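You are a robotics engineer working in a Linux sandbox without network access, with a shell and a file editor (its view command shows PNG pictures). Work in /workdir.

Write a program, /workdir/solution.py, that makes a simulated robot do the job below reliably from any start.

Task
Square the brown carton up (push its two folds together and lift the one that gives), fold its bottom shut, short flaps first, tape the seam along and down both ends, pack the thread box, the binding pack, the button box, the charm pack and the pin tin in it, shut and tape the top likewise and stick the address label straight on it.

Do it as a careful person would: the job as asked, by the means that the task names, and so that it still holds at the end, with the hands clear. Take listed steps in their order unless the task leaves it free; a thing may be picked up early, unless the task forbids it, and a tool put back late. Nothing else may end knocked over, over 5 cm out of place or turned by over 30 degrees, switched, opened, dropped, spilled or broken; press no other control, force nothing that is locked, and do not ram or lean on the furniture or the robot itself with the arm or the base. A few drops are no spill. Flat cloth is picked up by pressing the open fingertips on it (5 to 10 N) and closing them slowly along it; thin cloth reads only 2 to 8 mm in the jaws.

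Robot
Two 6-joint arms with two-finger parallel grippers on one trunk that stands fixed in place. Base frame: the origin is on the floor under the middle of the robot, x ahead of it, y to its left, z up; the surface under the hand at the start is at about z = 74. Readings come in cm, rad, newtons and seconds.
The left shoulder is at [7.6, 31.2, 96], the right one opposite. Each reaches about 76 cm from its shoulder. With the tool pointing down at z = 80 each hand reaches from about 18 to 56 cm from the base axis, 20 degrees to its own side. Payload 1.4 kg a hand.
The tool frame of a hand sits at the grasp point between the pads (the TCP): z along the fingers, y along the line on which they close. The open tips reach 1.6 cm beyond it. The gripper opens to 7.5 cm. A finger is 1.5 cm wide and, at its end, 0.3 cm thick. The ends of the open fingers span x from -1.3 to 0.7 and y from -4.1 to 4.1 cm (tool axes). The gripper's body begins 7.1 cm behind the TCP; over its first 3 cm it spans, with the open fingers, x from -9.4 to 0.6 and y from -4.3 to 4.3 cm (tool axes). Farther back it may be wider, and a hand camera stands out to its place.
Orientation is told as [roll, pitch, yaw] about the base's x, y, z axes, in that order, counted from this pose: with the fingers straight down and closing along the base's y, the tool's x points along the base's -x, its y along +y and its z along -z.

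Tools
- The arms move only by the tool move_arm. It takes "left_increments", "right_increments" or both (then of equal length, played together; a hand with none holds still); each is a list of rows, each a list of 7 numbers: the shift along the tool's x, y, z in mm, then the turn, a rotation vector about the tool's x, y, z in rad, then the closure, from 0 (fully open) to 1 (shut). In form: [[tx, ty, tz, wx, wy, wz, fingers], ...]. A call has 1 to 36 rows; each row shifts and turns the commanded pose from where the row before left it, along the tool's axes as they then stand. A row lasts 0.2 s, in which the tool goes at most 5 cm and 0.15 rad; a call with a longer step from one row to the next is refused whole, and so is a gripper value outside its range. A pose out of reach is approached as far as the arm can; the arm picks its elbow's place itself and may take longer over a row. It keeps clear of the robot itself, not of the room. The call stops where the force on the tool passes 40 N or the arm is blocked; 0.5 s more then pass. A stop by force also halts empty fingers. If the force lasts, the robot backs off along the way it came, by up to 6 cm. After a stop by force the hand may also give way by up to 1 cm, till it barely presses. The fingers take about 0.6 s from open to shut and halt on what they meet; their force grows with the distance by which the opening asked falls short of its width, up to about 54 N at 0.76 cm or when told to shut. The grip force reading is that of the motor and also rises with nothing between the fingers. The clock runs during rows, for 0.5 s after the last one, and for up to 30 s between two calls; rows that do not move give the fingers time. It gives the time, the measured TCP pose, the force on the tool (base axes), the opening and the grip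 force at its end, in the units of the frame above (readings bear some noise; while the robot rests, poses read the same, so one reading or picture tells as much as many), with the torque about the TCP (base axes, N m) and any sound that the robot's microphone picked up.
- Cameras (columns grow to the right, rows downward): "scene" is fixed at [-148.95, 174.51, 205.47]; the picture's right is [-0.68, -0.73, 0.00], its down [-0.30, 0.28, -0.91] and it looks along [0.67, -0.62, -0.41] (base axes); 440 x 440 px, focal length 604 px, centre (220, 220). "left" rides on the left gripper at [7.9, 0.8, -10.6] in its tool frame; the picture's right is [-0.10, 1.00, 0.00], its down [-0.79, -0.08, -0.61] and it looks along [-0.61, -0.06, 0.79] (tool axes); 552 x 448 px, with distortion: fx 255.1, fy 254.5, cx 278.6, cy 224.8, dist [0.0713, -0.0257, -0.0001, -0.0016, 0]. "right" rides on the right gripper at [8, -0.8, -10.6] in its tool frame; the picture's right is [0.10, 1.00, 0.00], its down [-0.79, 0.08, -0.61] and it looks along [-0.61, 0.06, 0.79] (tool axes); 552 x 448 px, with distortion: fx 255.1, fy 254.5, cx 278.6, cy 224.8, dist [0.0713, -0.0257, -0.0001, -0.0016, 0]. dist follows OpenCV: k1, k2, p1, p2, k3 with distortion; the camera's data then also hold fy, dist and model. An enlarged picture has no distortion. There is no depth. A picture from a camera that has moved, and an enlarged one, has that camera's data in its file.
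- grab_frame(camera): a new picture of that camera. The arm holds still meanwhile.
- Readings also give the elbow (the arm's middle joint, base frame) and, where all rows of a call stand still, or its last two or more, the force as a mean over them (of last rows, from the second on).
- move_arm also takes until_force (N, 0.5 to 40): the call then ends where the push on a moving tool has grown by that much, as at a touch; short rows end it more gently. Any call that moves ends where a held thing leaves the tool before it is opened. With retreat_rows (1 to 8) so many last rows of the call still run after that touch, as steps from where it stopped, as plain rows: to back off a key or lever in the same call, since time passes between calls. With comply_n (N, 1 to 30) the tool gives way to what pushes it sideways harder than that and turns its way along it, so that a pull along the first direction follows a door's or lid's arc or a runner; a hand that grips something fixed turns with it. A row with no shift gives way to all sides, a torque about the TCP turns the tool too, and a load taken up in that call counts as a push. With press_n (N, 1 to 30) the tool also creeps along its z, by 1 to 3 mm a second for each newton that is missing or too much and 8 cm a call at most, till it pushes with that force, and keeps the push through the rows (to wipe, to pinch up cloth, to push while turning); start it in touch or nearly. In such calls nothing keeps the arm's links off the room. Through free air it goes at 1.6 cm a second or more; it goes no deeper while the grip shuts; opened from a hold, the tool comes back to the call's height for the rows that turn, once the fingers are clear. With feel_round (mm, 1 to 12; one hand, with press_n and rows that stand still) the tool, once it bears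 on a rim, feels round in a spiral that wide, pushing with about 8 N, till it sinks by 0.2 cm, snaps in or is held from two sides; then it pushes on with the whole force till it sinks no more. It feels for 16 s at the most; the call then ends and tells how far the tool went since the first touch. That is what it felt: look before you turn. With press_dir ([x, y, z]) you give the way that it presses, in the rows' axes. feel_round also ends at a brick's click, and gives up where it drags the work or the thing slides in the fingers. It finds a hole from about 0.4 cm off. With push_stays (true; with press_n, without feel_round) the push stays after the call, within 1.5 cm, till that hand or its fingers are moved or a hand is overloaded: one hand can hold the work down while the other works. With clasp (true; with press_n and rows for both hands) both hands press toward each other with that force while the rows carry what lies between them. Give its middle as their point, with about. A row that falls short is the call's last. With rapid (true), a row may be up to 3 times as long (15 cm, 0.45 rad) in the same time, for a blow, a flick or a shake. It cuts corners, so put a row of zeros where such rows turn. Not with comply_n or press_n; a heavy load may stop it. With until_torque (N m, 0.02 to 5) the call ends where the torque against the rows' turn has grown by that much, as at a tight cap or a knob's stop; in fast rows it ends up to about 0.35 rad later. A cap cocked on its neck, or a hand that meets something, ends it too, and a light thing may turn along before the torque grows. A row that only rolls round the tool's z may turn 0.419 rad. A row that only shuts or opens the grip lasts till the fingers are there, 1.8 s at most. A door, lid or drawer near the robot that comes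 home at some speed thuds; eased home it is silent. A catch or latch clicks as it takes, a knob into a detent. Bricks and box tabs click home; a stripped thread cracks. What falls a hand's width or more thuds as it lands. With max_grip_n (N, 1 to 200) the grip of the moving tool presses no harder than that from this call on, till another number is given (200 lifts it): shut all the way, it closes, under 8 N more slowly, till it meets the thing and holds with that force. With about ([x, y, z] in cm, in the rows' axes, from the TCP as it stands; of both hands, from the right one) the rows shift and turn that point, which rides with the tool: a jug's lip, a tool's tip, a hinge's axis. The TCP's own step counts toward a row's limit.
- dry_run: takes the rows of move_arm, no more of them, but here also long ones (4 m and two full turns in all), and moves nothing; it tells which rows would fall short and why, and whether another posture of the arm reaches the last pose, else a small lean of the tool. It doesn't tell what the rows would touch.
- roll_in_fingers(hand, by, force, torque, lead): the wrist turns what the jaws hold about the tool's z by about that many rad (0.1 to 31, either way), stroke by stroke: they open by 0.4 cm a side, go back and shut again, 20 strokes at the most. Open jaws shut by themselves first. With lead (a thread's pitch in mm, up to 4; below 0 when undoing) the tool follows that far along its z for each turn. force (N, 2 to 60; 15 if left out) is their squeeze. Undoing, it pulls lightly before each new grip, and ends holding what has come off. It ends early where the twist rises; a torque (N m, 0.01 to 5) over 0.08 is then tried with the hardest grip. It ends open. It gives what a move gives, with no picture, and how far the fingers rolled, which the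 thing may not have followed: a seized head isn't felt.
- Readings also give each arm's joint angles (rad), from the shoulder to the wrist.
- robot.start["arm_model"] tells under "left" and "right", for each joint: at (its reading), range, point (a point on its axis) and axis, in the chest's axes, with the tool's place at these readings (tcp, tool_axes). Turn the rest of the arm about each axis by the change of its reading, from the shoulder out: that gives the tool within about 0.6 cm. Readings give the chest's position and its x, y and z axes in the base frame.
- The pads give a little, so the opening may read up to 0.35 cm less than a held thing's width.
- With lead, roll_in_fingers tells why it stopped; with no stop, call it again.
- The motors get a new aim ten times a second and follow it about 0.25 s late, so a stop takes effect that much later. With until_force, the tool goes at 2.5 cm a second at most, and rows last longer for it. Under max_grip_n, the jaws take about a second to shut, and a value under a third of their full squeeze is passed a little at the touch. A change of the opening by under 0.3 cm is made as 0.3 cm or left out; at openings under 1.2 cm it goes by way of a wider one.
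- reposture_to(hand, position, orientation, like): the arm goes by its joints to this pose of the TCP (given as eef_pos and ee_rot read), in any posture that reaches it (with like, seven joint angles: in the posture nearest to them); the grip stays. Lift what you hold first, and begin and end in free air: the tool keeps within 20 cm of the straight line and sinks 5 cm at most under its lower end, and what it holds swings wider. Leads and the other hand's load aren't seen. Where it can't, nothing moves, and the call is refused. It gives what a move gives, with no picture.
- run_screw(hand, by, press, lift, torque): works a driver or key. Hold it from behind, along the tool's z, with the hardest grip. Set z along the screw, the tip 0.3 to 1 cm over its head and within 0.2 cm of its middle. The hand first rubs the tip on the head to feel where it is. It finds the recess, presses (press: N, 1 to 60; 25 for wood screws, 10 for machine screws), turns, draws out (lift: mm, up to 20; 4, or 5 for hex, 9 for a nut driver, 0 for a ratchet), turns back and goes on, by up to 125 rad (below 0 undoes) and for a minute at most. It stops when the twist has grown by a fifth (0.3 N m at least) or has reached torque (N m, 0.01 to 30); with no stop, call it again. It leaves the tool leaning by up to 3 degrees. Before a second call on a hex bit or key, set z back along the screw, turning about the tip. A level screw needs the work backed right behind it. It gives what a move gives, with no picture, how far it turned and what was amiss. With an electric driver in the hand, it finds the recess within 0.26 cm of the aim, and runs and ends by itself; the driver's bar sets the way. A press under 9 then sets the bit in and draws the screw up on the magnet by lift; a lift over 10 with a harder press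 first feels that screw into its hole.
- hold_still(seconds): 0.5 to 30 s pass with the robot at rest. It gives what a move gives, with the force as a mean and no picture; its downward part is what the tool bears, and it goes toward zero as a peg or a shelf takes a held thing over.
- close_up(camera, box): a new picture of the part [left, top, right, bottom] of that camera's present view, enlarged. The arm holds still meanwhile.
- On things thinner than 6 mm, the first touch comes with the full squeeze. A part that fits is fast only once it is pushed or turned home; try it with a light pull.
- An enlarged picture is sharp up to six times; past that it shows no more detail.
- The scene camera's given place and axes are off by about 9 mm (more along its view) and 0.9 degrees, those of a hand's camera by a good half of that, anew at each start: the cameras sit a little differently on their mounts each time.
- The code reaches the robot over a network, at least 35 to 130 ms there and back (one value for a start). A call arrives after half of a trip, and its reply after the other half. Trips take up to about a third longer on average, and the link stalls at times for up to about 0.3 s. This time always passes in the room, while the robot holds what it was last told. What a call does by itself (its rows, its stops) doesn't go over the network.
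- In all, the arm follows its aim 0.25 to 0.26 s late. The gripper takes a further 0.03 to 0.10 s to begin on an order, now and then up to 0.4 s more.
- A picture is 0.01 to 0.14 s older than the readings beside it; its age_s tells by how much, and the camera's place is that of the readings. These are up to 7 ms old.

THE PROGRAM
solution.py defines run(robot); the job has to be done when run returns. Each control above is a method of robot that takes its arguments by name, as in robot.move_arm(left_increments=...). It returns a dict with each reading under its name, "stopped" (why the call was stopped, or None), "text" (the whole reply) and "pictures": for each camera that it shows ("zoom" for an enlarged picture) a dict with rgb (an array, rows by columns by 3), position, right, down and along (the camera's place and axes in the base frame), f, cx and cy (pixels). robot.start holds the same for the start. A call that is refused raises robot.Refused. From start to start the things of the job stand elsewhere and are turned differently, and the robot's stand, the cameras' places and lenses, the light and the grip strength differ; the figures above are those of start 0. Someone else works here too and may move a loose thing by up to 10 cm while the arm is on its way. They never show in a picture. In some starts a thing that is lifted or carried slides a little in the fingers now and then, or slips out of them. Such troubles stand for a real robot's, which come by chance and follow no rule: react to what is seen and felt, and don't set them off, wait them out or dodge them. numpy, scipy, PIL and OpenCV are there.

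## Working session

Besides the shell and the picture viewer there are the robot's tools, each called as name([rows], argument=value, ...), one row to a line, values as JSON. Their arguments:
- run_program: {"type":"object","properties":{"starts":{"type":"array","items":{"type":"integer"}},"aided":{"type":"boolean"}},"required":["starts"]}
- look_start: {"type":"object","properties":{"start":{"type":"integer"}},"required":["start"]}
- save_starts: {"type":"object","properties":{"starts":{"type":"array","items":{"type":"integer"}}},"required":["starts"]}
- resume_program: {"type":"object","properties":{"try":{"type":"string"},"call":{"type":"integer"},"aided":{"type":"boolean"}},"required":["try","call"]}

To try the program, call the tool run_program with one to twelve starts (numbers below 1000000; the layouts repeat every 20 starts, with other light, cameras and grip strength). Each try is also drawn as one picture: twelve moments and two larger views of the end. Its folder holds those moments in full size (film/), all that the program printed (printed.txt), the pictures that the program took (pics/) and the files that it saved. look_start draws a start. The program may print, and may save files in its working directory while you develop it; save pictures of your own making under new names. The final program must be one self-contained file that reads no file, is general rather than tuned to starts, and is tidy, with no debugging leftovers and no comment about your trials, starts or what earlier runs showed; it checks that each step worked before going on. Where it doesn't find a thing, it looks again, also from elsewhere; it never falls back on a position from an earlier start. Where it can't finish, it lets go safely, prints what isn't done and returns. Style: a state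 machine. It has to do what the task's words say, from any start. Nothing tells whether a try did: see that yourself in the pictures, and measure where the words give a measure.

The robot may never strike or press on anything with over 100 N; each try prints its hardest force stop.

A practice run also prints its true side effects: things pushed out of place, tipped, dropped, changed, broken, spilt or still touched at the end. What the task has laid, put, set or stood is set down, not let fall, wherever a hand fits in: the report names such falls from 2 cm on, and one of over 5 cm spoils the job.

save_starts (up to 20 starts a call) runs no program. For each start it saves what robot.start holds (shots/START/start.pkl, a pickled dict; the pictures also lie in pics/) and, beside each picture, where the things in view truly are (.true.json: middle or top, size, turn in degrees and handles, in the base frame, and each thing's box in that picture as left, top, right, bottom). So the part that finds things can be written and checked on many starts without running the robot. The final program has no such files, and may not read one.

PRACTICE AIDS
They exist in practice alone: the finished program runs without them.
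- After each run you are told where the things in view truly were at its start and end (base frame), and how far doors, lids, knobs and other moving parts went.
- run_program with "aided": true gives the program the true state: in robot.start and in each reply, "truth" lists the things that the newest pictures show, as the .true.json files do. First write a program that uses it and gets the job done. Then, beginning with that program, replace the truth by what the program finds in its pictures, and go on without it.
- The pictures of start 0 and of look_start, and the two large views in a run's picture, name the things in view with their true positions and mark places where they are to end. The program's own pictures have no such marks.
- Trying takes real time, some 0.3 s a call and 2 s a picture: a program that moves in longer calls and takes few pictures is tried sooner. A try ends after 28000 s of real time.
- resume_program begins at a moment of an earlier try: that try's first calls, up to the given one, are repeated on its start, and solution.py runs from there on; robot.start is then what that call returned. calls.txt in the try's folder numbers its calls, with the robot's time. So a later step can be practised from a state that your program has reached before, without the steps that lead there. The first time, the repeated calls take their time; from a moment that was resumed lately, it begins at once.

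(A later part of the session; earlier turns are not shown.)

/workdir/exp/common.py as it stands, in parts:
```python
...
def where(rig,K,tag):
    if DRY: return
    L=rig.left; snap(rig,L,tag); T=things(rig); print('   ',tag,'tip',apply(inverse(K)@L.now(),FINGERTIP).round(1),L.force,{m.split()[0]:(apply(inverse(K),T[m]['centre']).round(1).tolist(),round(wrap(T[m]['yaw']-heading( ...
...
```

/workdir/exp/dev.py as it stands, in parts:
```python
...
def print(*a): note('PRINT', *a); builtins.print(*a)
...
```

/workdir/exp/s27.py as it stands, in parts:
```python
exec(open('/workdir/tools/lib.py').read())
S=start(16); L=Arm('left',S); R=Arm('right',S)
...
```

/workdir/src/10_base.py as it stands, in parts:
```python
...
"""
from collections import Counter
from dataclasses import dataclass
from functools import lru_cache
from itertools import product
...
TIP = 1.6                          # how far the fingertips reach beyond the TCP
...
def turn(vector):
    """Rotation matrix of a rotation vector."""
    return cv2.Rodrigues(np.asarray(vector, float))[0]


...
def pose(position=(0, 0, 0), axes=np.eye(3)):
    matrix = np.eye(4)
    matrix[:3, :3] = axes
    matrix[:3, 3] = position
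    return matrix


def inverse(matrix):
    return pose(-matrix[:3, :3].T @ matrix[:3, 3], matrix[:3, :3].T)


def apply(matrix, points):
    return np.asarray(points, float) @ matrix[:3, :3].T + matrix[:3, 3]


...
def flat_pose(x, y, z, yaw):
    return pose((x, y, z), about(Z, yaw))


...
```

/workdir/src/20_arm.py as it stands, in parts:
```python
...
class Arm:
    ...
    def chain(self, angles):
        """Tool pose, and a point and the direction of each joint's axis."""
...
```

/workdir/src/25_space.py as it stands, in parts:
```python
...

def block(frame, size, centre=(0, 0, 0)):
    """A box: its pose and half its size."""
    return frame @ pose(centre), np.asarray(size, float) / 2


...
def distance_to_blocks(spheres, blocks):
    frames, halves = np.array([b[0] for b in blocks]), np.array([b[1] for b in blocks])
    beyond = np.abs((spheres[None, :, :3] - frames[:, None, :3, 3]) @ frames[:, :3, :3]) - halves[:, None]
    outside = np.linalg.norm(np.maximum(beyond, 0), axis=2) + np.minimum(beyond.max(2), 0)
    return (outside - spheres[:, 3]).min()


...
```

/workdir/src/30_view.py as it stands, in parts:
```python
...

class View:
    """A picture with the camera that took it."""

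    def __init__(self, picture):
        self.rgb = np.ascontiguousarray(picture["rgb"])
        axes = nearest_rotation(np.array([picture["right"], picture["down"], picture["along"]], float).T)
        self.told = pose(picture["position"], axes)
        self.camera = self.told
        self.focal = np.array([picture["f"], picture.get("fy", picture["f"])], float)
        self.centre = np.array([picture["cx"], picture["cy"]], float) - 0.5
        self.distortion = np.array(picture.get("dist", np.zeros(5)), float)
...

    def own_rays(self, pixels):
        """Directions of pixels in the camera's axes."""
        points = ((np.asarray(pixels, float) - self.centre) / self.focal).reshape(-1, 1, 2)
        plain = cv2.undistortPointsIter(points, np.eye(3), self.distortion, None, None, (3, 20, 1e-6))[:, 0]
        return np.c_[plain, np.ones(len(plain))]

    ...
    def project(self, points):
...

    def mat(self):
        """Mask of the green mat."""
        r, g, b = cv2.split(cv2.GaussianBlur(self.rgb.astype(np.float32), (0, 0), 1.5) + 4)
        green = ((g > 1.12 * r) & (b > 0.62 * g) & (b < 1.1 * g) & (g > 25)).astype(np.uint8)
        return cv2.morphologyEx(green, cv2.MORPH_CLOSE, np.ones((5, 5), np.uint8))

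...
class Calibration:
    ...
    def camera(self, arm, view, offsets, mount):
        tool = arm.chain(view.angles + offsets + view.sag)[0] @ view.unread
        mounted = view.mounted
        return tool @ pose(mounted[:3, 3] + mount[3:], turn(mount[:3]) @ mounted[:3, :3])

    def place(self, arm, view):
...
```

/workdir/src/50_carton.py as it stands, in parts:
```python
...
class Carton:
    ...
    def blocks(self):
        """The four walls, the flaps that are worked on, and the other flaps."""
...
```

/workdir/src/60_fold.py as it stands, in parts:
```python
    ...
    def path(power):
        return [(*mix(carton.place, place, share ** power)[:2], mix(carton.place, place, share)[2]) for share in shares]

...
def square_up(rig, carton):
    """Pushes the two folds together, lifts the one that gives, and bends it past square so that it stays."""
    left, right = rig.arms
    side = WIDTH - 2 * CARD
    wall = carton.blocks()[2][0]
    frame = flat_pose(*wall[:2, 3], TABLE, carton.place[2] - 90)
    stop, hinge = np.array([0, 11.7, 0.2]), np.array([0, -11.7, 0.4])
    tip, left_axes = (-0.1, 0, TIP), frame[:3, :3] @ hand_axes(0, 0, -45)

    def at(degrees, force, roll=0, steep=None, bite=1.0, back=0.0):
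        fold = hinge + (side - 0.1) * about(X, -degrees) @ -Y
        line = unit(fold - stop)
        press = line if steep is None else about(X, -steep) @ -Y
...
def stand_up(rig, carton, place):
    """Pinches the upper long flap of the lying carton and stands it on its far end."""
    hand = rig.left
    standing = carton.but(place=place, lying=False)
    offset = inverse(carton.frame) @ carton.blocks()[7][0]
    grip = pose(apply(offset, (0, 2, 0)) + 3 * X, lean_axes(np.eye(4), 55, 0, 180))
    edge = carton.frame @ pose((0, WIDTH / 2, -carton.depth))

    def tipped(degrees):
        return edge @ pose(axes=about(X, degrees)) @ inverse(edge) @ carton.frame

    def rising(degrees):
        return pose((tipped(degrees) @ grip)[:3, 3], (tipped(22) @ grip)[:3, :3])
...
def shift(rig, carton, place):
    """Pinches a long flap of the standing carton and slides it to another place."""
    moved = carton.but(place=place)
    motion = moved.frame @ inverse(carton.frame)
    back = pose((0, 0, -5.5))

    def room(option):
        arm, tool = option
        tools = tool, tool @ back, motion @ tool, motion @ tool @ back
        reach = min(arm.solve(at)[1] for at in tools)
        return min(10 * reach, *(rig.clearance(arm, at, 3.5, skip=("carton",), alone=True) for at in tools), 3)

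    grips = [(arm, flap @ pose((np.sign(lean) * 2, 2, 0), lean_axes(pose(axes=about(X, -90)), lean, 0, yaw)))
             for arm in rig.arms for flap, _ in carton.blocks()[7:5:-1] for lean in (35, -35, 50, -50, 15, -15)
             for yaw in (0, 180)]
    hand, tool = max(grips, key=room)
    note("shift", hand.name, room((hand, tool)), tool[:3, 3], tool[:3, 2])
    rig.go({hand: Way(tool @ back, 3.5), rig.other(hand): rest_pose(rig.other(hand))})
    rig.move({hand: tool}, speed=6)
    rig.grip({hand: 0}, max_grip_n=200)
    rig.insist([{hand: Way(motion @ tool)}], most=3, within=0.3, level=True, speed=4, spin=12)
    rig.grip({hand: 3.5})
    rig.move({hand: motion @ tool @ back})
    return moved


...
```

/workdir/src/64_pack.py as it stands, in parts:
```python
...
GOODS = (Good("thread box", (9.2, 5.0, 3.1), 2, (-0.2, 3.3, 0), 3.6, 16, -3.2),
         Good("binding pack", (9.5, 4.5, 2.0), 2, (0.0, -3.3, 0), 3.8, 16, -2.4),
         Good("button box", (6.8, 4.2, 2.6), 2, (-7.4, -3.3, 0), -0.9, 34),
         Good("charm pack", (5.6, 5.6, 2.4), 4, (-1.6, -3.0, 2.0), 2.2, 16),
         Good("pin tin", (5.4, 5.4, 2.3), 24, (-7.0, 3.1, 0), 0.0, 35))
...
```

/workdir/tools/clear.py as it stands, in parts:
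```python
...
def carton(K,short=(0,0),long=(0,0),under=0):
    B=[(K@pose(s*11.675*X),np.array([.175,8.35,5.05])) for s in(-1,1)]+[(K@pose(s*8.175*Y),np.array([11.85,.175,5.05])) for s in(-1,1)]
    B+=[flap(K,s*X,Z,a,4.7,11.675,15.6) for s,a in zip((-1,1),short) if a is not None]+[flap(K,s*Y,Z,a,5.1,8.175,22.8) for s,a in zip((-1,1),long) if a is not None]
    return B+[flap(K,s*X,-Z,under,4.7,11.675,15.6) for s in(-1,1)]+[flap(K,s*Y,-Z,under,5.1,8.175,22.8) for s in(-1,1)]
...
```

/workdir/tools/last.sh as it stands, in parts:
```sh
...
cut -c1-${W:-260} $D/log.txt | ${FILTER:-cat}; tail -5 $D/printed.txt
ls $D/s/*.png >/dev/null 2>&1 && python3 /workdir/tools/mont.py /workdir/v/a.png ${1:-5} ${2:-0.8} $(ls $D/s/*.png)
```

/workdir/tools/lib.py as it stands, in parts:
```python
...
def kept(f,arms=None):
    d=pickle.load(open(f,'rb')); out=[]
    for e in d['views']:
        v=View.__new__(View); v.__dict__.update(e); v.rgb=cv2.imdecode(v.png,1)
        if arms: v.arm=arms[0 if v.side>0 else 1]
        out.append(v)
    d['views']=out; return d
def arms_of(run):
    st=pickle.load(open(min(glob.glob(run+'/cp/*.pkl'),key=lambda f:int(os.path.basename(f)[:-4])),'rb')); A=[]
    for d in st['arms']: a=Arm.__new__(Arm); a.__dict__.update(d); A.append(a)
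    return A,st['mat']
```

```bash
cd /workdir && grep -h 'held' runs/060_start5/log.txt | cut -c1-120; python3 - <<'E'
exec(open('tools/lib.py').read())
d=kept('runs/060_start16/k/021_carton.pkl'); print(d['views'][0].truth['thread box'])
for s in (16,9,5,2):
  for names in (['thread box','binding pack','button box','charm pack'],['address label']):
    R=[]
    for f in sorted(glob.glob(f'runs/060_start{s}/k/*.pkl'))[:3]:
        for v in kept(f)['views']:
            if not v.exact: continue
            for n in names:
                t=v.truth.get(n)
                if not t: continue
                size=next((g.size for g in GOODS if g.name==n),(7.6,11.4,.02)); b=np.array(t['box'])
                if b[:2].min()<3 or b[2]>549 or b[3]>440: continue
                P=apply(flat_pose(*t['centre'],t['yaw']),np.array(list(product((-.5,.5),repeat=3)))*size); R.append((v,P,b))
    def res(p):
        out=[]
        for v,P,b in R:
            uv=v.project(P+p)+.5; out.append(np.r_[uv.min(0),uv.max(0)]-b)
        return np.ravel(out)
    if R: o=least_squares(res,np.zeros(3),loss='soft_l1'); print(s,names[0],len(R),'calib-true',o.x,np.median(np.abs(o.fun)))
E
```

```text
29    held gunup red tape gun off (0.2 -0.06 -0.08) tilt 0 yaw -0.98 2.18
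31    held gundown red tape gun off (0.27 -0.12 -0.08) tilt 1 yaw -0.95 2.18
163    held gunup red tape gun off (0.14 -0.09 -0.13) tilt 0 yaw 0.00 2.18
207    held gundown red tape gun off (0.12 -0.08 -0.08) tilt 1 yaw 0.04 2.18
257    held lifted thread box off (-0.19 -0.18 -0.07) tilt 1 yaw -1.96 4.90
259    held entry thread box off (-0.01 0.18 -0.24) tilt 24 yaw -2.03 4.90
276    held lifted binding pack off (-0.09 -0.13 -0.08) tilt 1 yaw -2.23 4.38
278    held entry binding pack off (0.1 0.16 -0.19) tilt 23 yaw -2.44 4.38
295    held lifted button box off (0.02 -0.15 0.01) tilt 0 yaw 2.07 4.06
298    held entry button box off (0.07 -0.09 -0.23) tilt 4 yaw 1.57 4.06
312    held lifted charm pack off (0.22 -0.13 -0.08) tilt 1 yaw -0.39 5.55
314    held entry charm pack off (0.43 0.1 -0.22) tilt 24 yaw -1.37 5.55
328    held lifted pin tin off (0.05 -0.16 -0.11) tilt 1 yaw -0.34 5.26
331    held entry pin tin off (0.22 0.14 -0.28) tilt 3 yaw -0.14 5.26
426    held gunup red tape gun off (0.16 -0.1 0.01) tilt 0 yaw 0.45 2.18
468    held gundown red tape gun off (0.09 -0.08 -0.01) tilt 0 yaw -0.01 2.18
546    held gunup red tape gun off (0.05 -0.04 -0.2) tilt 1 yaw 0.21 2.18
548    held gundown red tape gun off (0 -0.05 -0.13) tilt 0 yaw -0.04 2.18
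{'name': 'thread box', 'centre': [56.0, 25.0, 76.1], 'size': [9.2, 5.0, 3.1], 'yaw': -90.0, 'tilt': 0, 'foot_top_z': [74.6, 77.7]}Traceback (most recent call last):
  File "<stdin>", line 12, in <module>
KeyError: 'box'
```

```bash
cd /workdir
cat > tools/kv.py <<'E'
# kv.py cols scale files[:index] -> v/a.png
exec(open('/workdir/tools/lib.py').read())
cols,sc=int(sys.argv[1]),float(sys.argv[2]); ims=[]
for a in sys.argv[3:]:
    f,_,i=a.partition(':'); V=kept(f)['views']
    for k,v in enumerate(V):
        if i and str(k) not in i.split(','): continue
        im=cv2.resize(v.rgb[:380,:,::-1],None,fx=sc,fy=sc,interpolation=cv2.INTER_AREA); cv2.putText(im,'%s %s:%d'%(f.split('/')[-3][4:],os.path.basename(f)[:-4],k),(2,10),0,.38,(0,255,255)); ims.append(im)
ims+=[ims[0]*0]*(-len(ims)%cols)
cv2.imwrite('/workdir/v/a.png',np.vstack([np.hstack(ims[i:i+cols]) for i in range(0,len(ims),cols)]))
E
python3 tools/kv.py 4 0.7 runs/060_start9/k/021_carton.pkl runs/060_start9/k/040_carton.pkl
```

```text
(no output)
```

View /workdir/v/a.png

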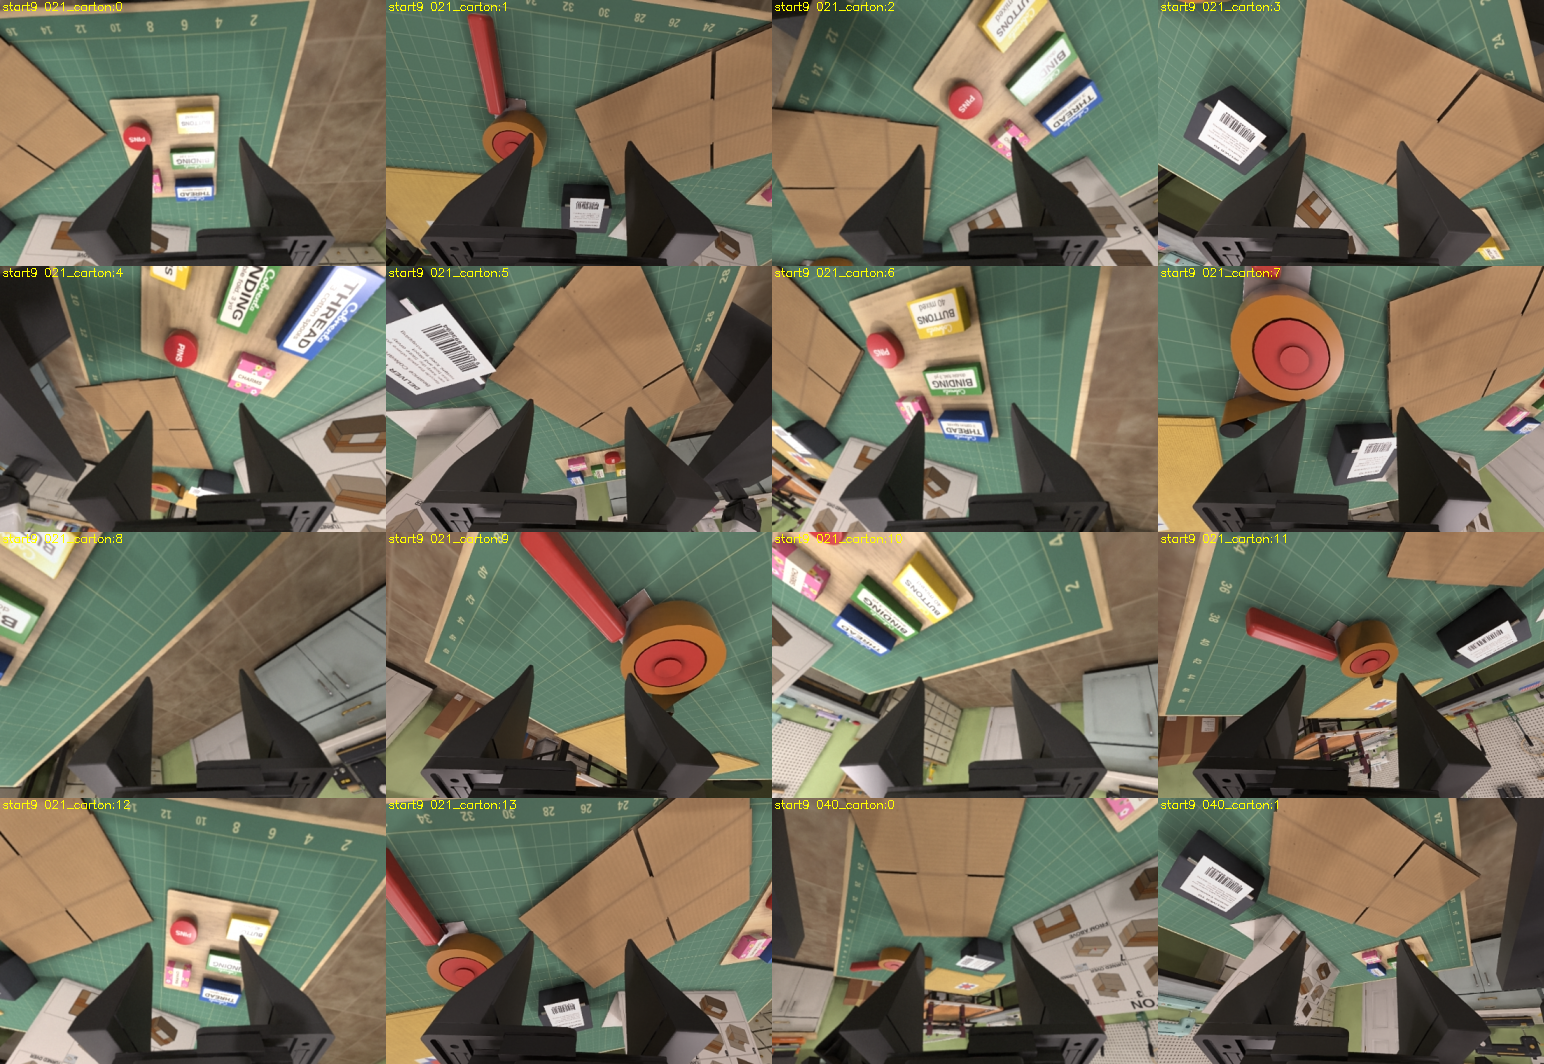

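```bash
cd /workdir && python3 tools/kv.py 4 0.7 $(ls runs/060_start16/k/*carton.pkl | sed -n '3,8p;11,14p')
```

```text
(no output)
```

View /workdir/v/a.png

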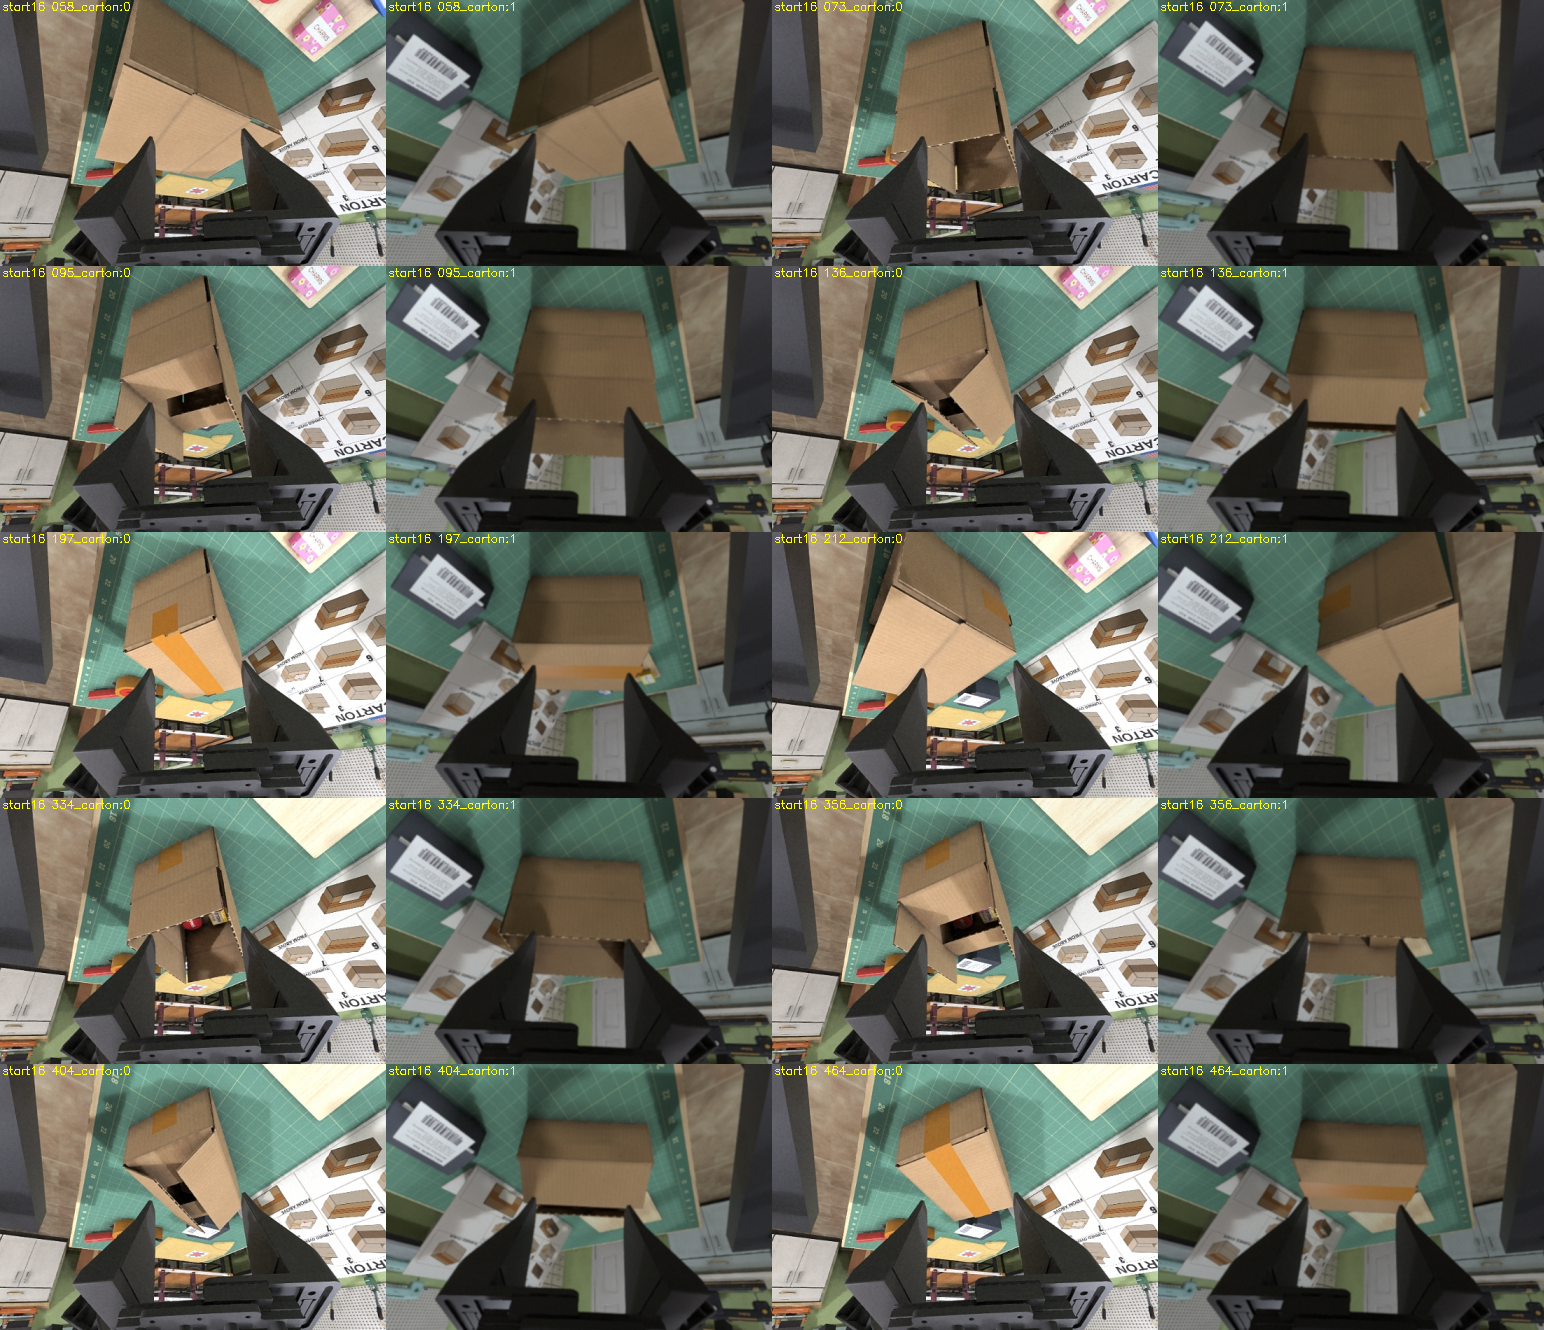

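```bash
cd /workdir && K=runs/060_start5/k; python3 tools/kv.py 4 0.7 $(ls $K/*_gun.pkl | sed -n '2,3p') $(ls $K/*_gunup.pkl | sed -n '1,2p') $(ls $K/*_good.pkl | sed -n '2,6p') $(ls $K/*_label.pkl | sed -n '2p') $(ls $K/*_lifted.pkl | sed -n '1p;5p') $(ls $K/*_entry.pkl | sed -n '1p;4p;5p') $(ls $K/*_inside.pkl | sed -n '1,2p;4,5p') $(ls $K/*_carton.pkl | tail -1):1
```

```text
(no output)
```

View /workdir/v/a.png

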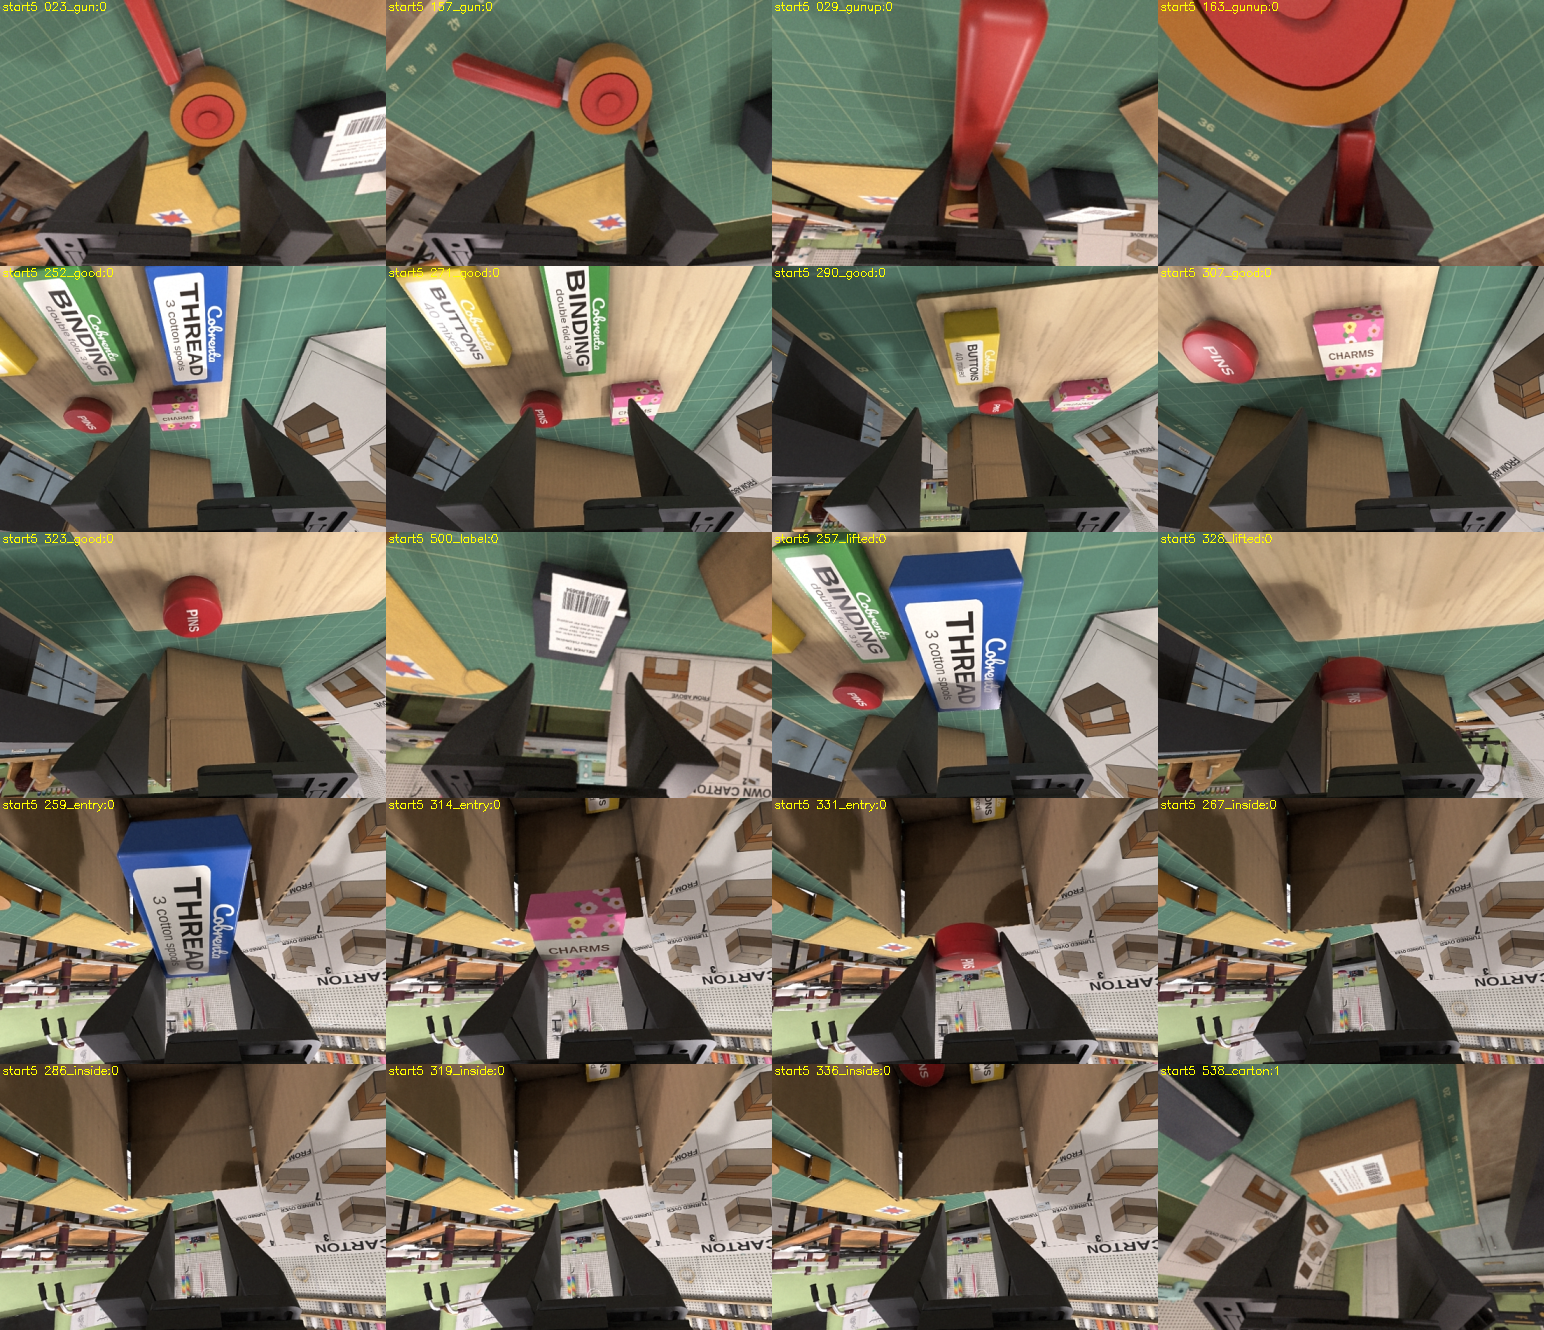

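```bash
cd /workdir && cat > /tmp/t3.py <<'E'
exec(open('/workdir/tools/lib.py').read())
rng=np.random.default_rng(0)
for s in (16,9,5,2):
    V=kept(f'/workdir/runs/060_start{s}/k/021_carton.pkl')['views']; T={}
    for v in V: T.update(v.truth)
    for side in (1,-1):
        vs=[v for v in V if v.side==side and v.exact]
        mats=np.array([np.median(v.rgb[:200][v.mat()[:200]>0],0) for v in vs]); m=np.median(mats,0); print(s,side,'mat',m,'spread g',mats[:,1].min(),mats[:,1].max())
        out=[]
        def sample(name,P,sat=0):
            C=[]
            for v in vs:
                uv=v.project(P); ok=(uv>2).all(1)&(uv[:,0]<548)&(uv[:,1]<180); C.append(cv2.blur(v.rgb,(3,3))[uv[ok,1].astype(int),uv[ok,0].astype(int)])
            C=np.vstack(C).astype(float)
            if len(C)<20: return
            L=np.log(C+12)-np.log(m+12); F=np.c_[L[:,0]-L[:,1],L[:,2]-L[:,1],L.mean(1)]
            if sat: r=np.ptp(np.log(C+12),axis=1); F=F[r>np.percentile(r,sat)] if sat>0 else F[F[:,2]>np.percentile(F[:,2],50)]
            out.append('%s %s'%(name,np.median(F,0)))
        U=lambda t,k=.9: apply(flat_pose(*t['centre'],t['yaw']),np.c_[rng.uniform(-.5,.5,(200,2))*k*np.array(t['size'][:2]),np.full(200,t['size'][2]/2)])
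        if side>0:
            for g in GOODS: sample(g.name[:4],U(T[g.name],.9 if g.turns<9 else .6),70)
            sample('white',U(T['thread box'],.6),-1); sample('wood',U(T['order board']))
        else:
            G=flat_pose(*T['red tape gun']['centre'],T['red tape gun']['yaw']); sample('handle',apply(G,np.c_[rng.uniform(-14,-4,99),np.full(99,-1.75),np.full(99,1.5)]))
            a=rng.uniform(0,7,99); sample('roll',apply(G,np.c_[3.6+4.7*np.cos(a),.9+4.7*np.sin(a),np.full(99,2.4)]))
            sample('label',U(T['address label']),-1)
        sample('card',U(T['brown carton back wall']))
        print('    ','; '.join(out))
print(T['order board'],T['label feeder'],T['red tape gun'],T['address label'])
E
python3 /tmp/t3.py
```

```text
16 1 mat [108. 156. 140.] spread g 138.0 178.0Traceback (most recent call last):
  File "/tmp/t3.py", line 27, in <module>
    sample('card',U(T['brown carton back wall']))
                  ~^^^^^^^^^^^^^^^^^^^^^^^^^^^^^
  File "/tmp/t3.py", line 19, in <lambda>
    U=lambda t,k=.9: apply(flat_pose(*t['centre'],t['yaw']),np.c_[rng.uniform(-.5,.5,(200,2))*k*np.array(t['size'][:2]),np.full(200,t['size'][2]/2)])
                                                  ~^^^^^^^
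KeyError: 'yaw'
```

```bash
cd /workdir && sed -i "s/sample('card',U(T\['brown carton back wall'\]))/sample('card',np.array(T['brown carton back wall']['centre'])+np.c_[rng.uniform(-6,6,(99,2)),np.zeros(99)])/" /tmp/t3.py && python3 /tmp/t3.py
```

```text
16 1 mat [108. 156. 140.] spread g 138.0 178.0
     thre [0.11 0.51 0.04]; bind [ 0.11 -0.14  0.15]; butt [ 0.38 -0.25  0.39]; char [0.64 0.34 0.41]; pin  [ 1.48  0.23 -0.17]; white [0.32 0.11 0.57]; wood [ 0.42 -0.03  0.29]; card [ 0.52 -0.13  0.16]
16 -1 mat [ 79.5 113.5 100. ] spread g 94.0 125.0
     handle [ 1.32  0.03 -0.28]; roll [ 0.68 -0.56 -0.15]; label [0.29 0.13 0.59]; card [ 0.49 -0.14  0.08]
9 1 mat [ 90. 123. 102.] spread g 120.0 140.0
     thre [0.01 0.38 0.23]; bind [ 0.22 -0.15  0.21]; butt [ 0.42 -0.32  0.42]; char [0.65 0.25 0.59]; pin  [ 1.31  0.22 -0.04]; white [0.27 0.2  0.67]; wood [ 0.4  -0.01  0.4 ]; card [ 0.51 -0.12  0.26]
9 -1 mat [ 88.  117.   97.5] spread g 108.0 121.0
     handle [1.09 0.12 0.03]; roll [ 0.67 -0.45  0.06]; label [0.28 0.16 0.75]; card [ 0.51 -0.13  0.22]
5 1 mat [ 93. 131. 113.] spread g 129.0 143.0
     thre [0.19 0.39 0.4 ]; bind [ 0.11 -0.1   0.27]; butt [ 0.36 -0.22  0.59]; char [0.78 0.39 0.52]; pin  [ 1.38  0.22 -0.19]; white [0.31 0.13 0.74]; wood [ 0.44 -0.03  0.4 ]; card [ 0.52 -0.14  0.21]
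5 -1 mat [ 93. 122. 101.] spread g 111.0 137.0
     handle [1.08 0.14 0.09]; roll [ 0.69 -0.5   0.07]; label [0.25 0.16 0.82]; card [ 0.5  -0.14  0.23]
2 1 mat [ 91.5 125.  103. ] spread g 120.0 127.0
     thre [0.07 0.51 0.16]; bind [ 0.11 -0.1   0.21]; butt [ 0.37 -0.18  0.55]; char [0.8  0.35 0.45]; pin  [ 1.39  0.22 -0.19]; white [0.3  0.14 0.67]; wood [ 0.43 -0.02  0.34]; card [ 0.51 -0.13  0.19]
2 -1 mat [100. 135. 109.] spread g 120.0 140.0
     handle [0.99 0.13 0.07]; roll [ 0.69 -0.43 -0.26]; label [0.27 0.19 0.74]; card [ 0.51 -0.13  0.1 ]
{'name': 'order board', 'centre': [47.4, 20.0, 74.3], 'size': [20.0, 26.0, 0.6], 'yaw': -89.0, 'tilt': 0, 'foot_top_z': [74.0, 74.6]} {'name': 'label feeder', 'centre': [64.6, -31.8, 77.7], 'size': [12.0, 11.8, 7.5], 'yaw': -104.0, 'tilt': 0, 'foot_top_z': [74.0, 81.5]} {'name': 'red tape gun', 'centre': [45.2, -47.2, 76.9], 'size': [30.7, 12.5, 5.8], 'yaw': -1.0, 'tilt': 0, 'foot_top_z': [74.0, 79.8], 'handles': [[35.9, -48.9, 76.9]]} {'name': 'address label', 'centre': [62.1, -31.2, 81.5], 'size': [7.6, 11.4, 0.0], 'yaw': -104.0, 'tilt': 0, 'foot_top_z': [81.4, 81.6]}
```

```bash
cd /workdir && python3 - <<'E'
s=open('src/10_base.py').read()
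s=s.replace("from collections import Counter\n","from collections import Counter, namedtuple\n").replace("from functools import lru_cache","from functools import cached_property, lru_cache")
open('src/10_base.py','w').write(s)
s=open('src/25_space.py').read()
s=s.replace('''def block(frame, size, centre=(0, 0, 0)):
    """A box: its pose and half its size."""
    return frame @ pose(centre), np.asarray(size, float) / 2
''','''Block = namedtuple("Block", "frame half sides")


def block(frame, size, centre=(0, 0, 0), sides=4):
    """A box or, with many sides, a drum."""
    return Block(frame @ pose(centre), np.asarray(size, float) / 2, sides)
''').replace("np.array([b[0] for b in blocks]), np.array([b[1] for b in blocks])","np.array([b.frame for b in blocks]), np.array([b.half for b in blocks])")
open('src/25_space.py','w').write(s)
s=open('src/60_fold.py').read()
s=s.replace("carton.blocks()[2][0]","carton.blocks()[2].frame").replace("carton.blocks()[7][0]","carton.blocks()[7].frame").replace("for flap, _ in carton","for flap, _, _ in carton")
open('src/60_fold.py','w').write(s)
s=open('src/30_view.py').read()
s=s.replace('''class View:
    """A picture with the camera that took it."""
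''','''# The materials' hues as logarithms of red to green and blue to green, in white light.
MAT_TONE = np.array([-0.29, 0.0, -0.15])
PALETTE = (("mat", -0.29, -0.15), ("mat", -0.14, -0.2), ("card", 0.22, -0.28), ("wood", 0.12, -0.16),
           ("tape", 0.42, -0.62), ("red", 0.7, -0.02), ("red", 1.1, 0.05), ("pink", 0.42, 0.22),
           ("yellow", 0.08, -0.5), ("yellow", 0.18, -0.95), ("green", -0.45, -0.48), ("blue", -0.35, 0.45),
           ("grey", 0.0, 0.0))


class View:
    """A picture with the camera that took it."""
''')
s=s.replace('''    def mat(self):
''','''    def sample(self, image, pixels):
        pixels = np.asarray(pixels, np.float32)
        rows = pixels.reshape(-1, pixels.shape[-2], 2)
        values = cv2.remap(image, rows[..., 0], rows[..., 1], cv2.INTER_LINEAR)
        return values.reshape(pixels.shape[:-1] + image.shape[2:])

    @cached_property
    def tones(self):
        """Hue, and brightness compared with the mat's, free of the camera's colour cast."""
        logs = np.log((cv2.GaussianBlur(self.rgb.astype(np.float32), (0, 0), 0.8) + 12) / (self.arm.mat_colour + 12))
        red, green, blue = cv2.split(logs + MAT_TONE)
        return np.dstack([red - green, blue - green, logs.mean(2)]).astype(np.float32)

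    def share(self, colours):
        """How far each pixel has one of the colours, which come with their weights."""
        squares = np.array([(self.tones[..., 0] - u) ** 2 + (self.tones[..., 1] - v) ** 2 for _, u, v in PALETTE])
        likeness = np.exp((squares.min(0) - squares) / 0.012)
        likeness /= likeness.sum(0)
        total = np.tensordot([colours.get(name, 0.0) for name, _, _ in PALETTE], likeness, 1)
        light = np.clip((self.tones[..., 2] + 0.15) / 0.4, 0, 1)
        return (total + colours.get("white", 0.0) * light * likeness[-1]).astype(np.float32)

    @cached_property
    def clear(self):
        """Mask of what the camera's own hand does not hide."""
        mask = np.ones(self.rgb.shape[:2], np.float32)
        inner = self.opening / 2
        finger = np.array([(0.8, inner - 0.1, TIP + 0.1), (0.8, inner + 0.5, TIP + 0.1), (-1.3, inner - 0.1, TIP),
                           (0.8, inner + 2.9, -4.2), (0.8, inner + 2.9, -6.5), (-9, inner - 0.1, -5.5),
                           (0.8, inner - 0.1, -6.5)])
        palm = np.array(list(product((0.8, -9.4), (-5, 5), (-6.3, -10))))
        for corners in (finger, finger * (1, -1, 1), palm):
            pixels = self.project(apply(self.camera @ inverse(self.arm.camera_in_tool(self)), corners))
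            cv2.fillConvexPoly(mask, cv2.convexHull(pixels.astype(np.int32)), 0)
        return cv2.erode(mask, np.ones((7, 7), np.uint8), borderValue=0)

    def mat(self):
''')
s=s.replace('''        tool = arm.chain(view.angles + offsets + view.sag)[0] @ view.unread
        mounted = view.mounted
        return tool @ pose(mounted[:3, 3] + mount[3:], turn(mount[:3]) @ mounted[:3, :3])
''','''        return arm.chain(view.angles + offsets + view.sag)[0] @ view.unread @ view.in_tool(mount)
''').replace("self.arm.camera_in_tool(self)","self.in_tool(self.arm.mount)")
s=s.replace('''    def own_rays(self, pixels):''','''    def in_tool(self, error):
        """The camera's pose in its tool's frame, given the turn and shift by which its mount is off."""
        return pose(self.mounted[:3, 3] + error[3:], turn(error[:3]) @ self.mounted[:3, :3])

    def own_rays(self, pixels):''')
open('src/30_view.py','w').write(s)
s=open('tools/lib.py').read()
s+='''
def run_arms(run):
    A,mat=arms_of(run); V=kept(sorted(glob.glob(run+'/k/*carton.pkl'))[0],A)['views']
    for a in A:
        if not hasattr(a,'mat_colour'): a.mat_colour=np.median(np.vstack([v.rgb[v.mat()>0] for v in V if v.arm is a]),0)
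    return A
def draw(v,blocks,sc=1,col=(0,0,255)):
    im=cv2.resize(v.rgb[...,::-1],None,fx=sc,fy=sc,interpolation=cv2.INTER_CUBIC); P=contour(v,blocks)
    for p in (v.project(outline(blocks)[0][P])+.5)*sc: cv2.circle(im,(int(p[0]),int(p[1])),1,col,-1)
    return im
def sheet(ims,cols,f='/workdir/v/a.png'):
    ims=list(ims); ims+=[ims[0]*0]*(-len(ims)%cols); cv2.imwrite(f,np.vstack([np.hstack(ims[i:i+cols]) for i in range(0,len(ims),cols)]))
'''
open('tools/lib.py','w').write(s)
E
cat > /tmp/t4.py <<'E'
exec(open('/workdir/tools/lib.py').read())
COL=dict(mat=(90,110,60),card=(30,80,150),wood=(150,200,230),tape=(0,140,255),red=(0,0,220),pink=(220,120,255),yellow=(0,255,255),green=(0,220,0),blue=(255,50,0),white=(255,255,255))
ims=[]
for s,f,i in ((16,'021_carton',2),(16,'464_carton',0),(16,'464_carton',1),(16,'231_good',0),(9,'021_carton',4),(9,'021_carton',7),(2,'021_carton',6),(5,'331_entry',0),(5,'328_lifted',0),(5,'538_carton',1),(16,'334_carton',0),(16,'197_carton',1)):
    run=f'/workdir/runs/060_start{s}'; v=kept(f'{run}/k/{f}.pkl',run_arms(run))['views'][i]
    im=sum(v.share({k:1})[...,None]*np.array(c) for k,c in COL.items()); im=np.where(v.clear[...,None]>0,im,v.rgb[...,::-1]*.9+40)
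    ims.append(cv2.resize(im.clip(0,255).astype(np.uint8)[:380],None,fx=.7,fy=.7,interpolation=cv2.INTER_AREA))
sheet(ims,4)
E
python3 /tmp/t4.py
```

```text
(no output)
```

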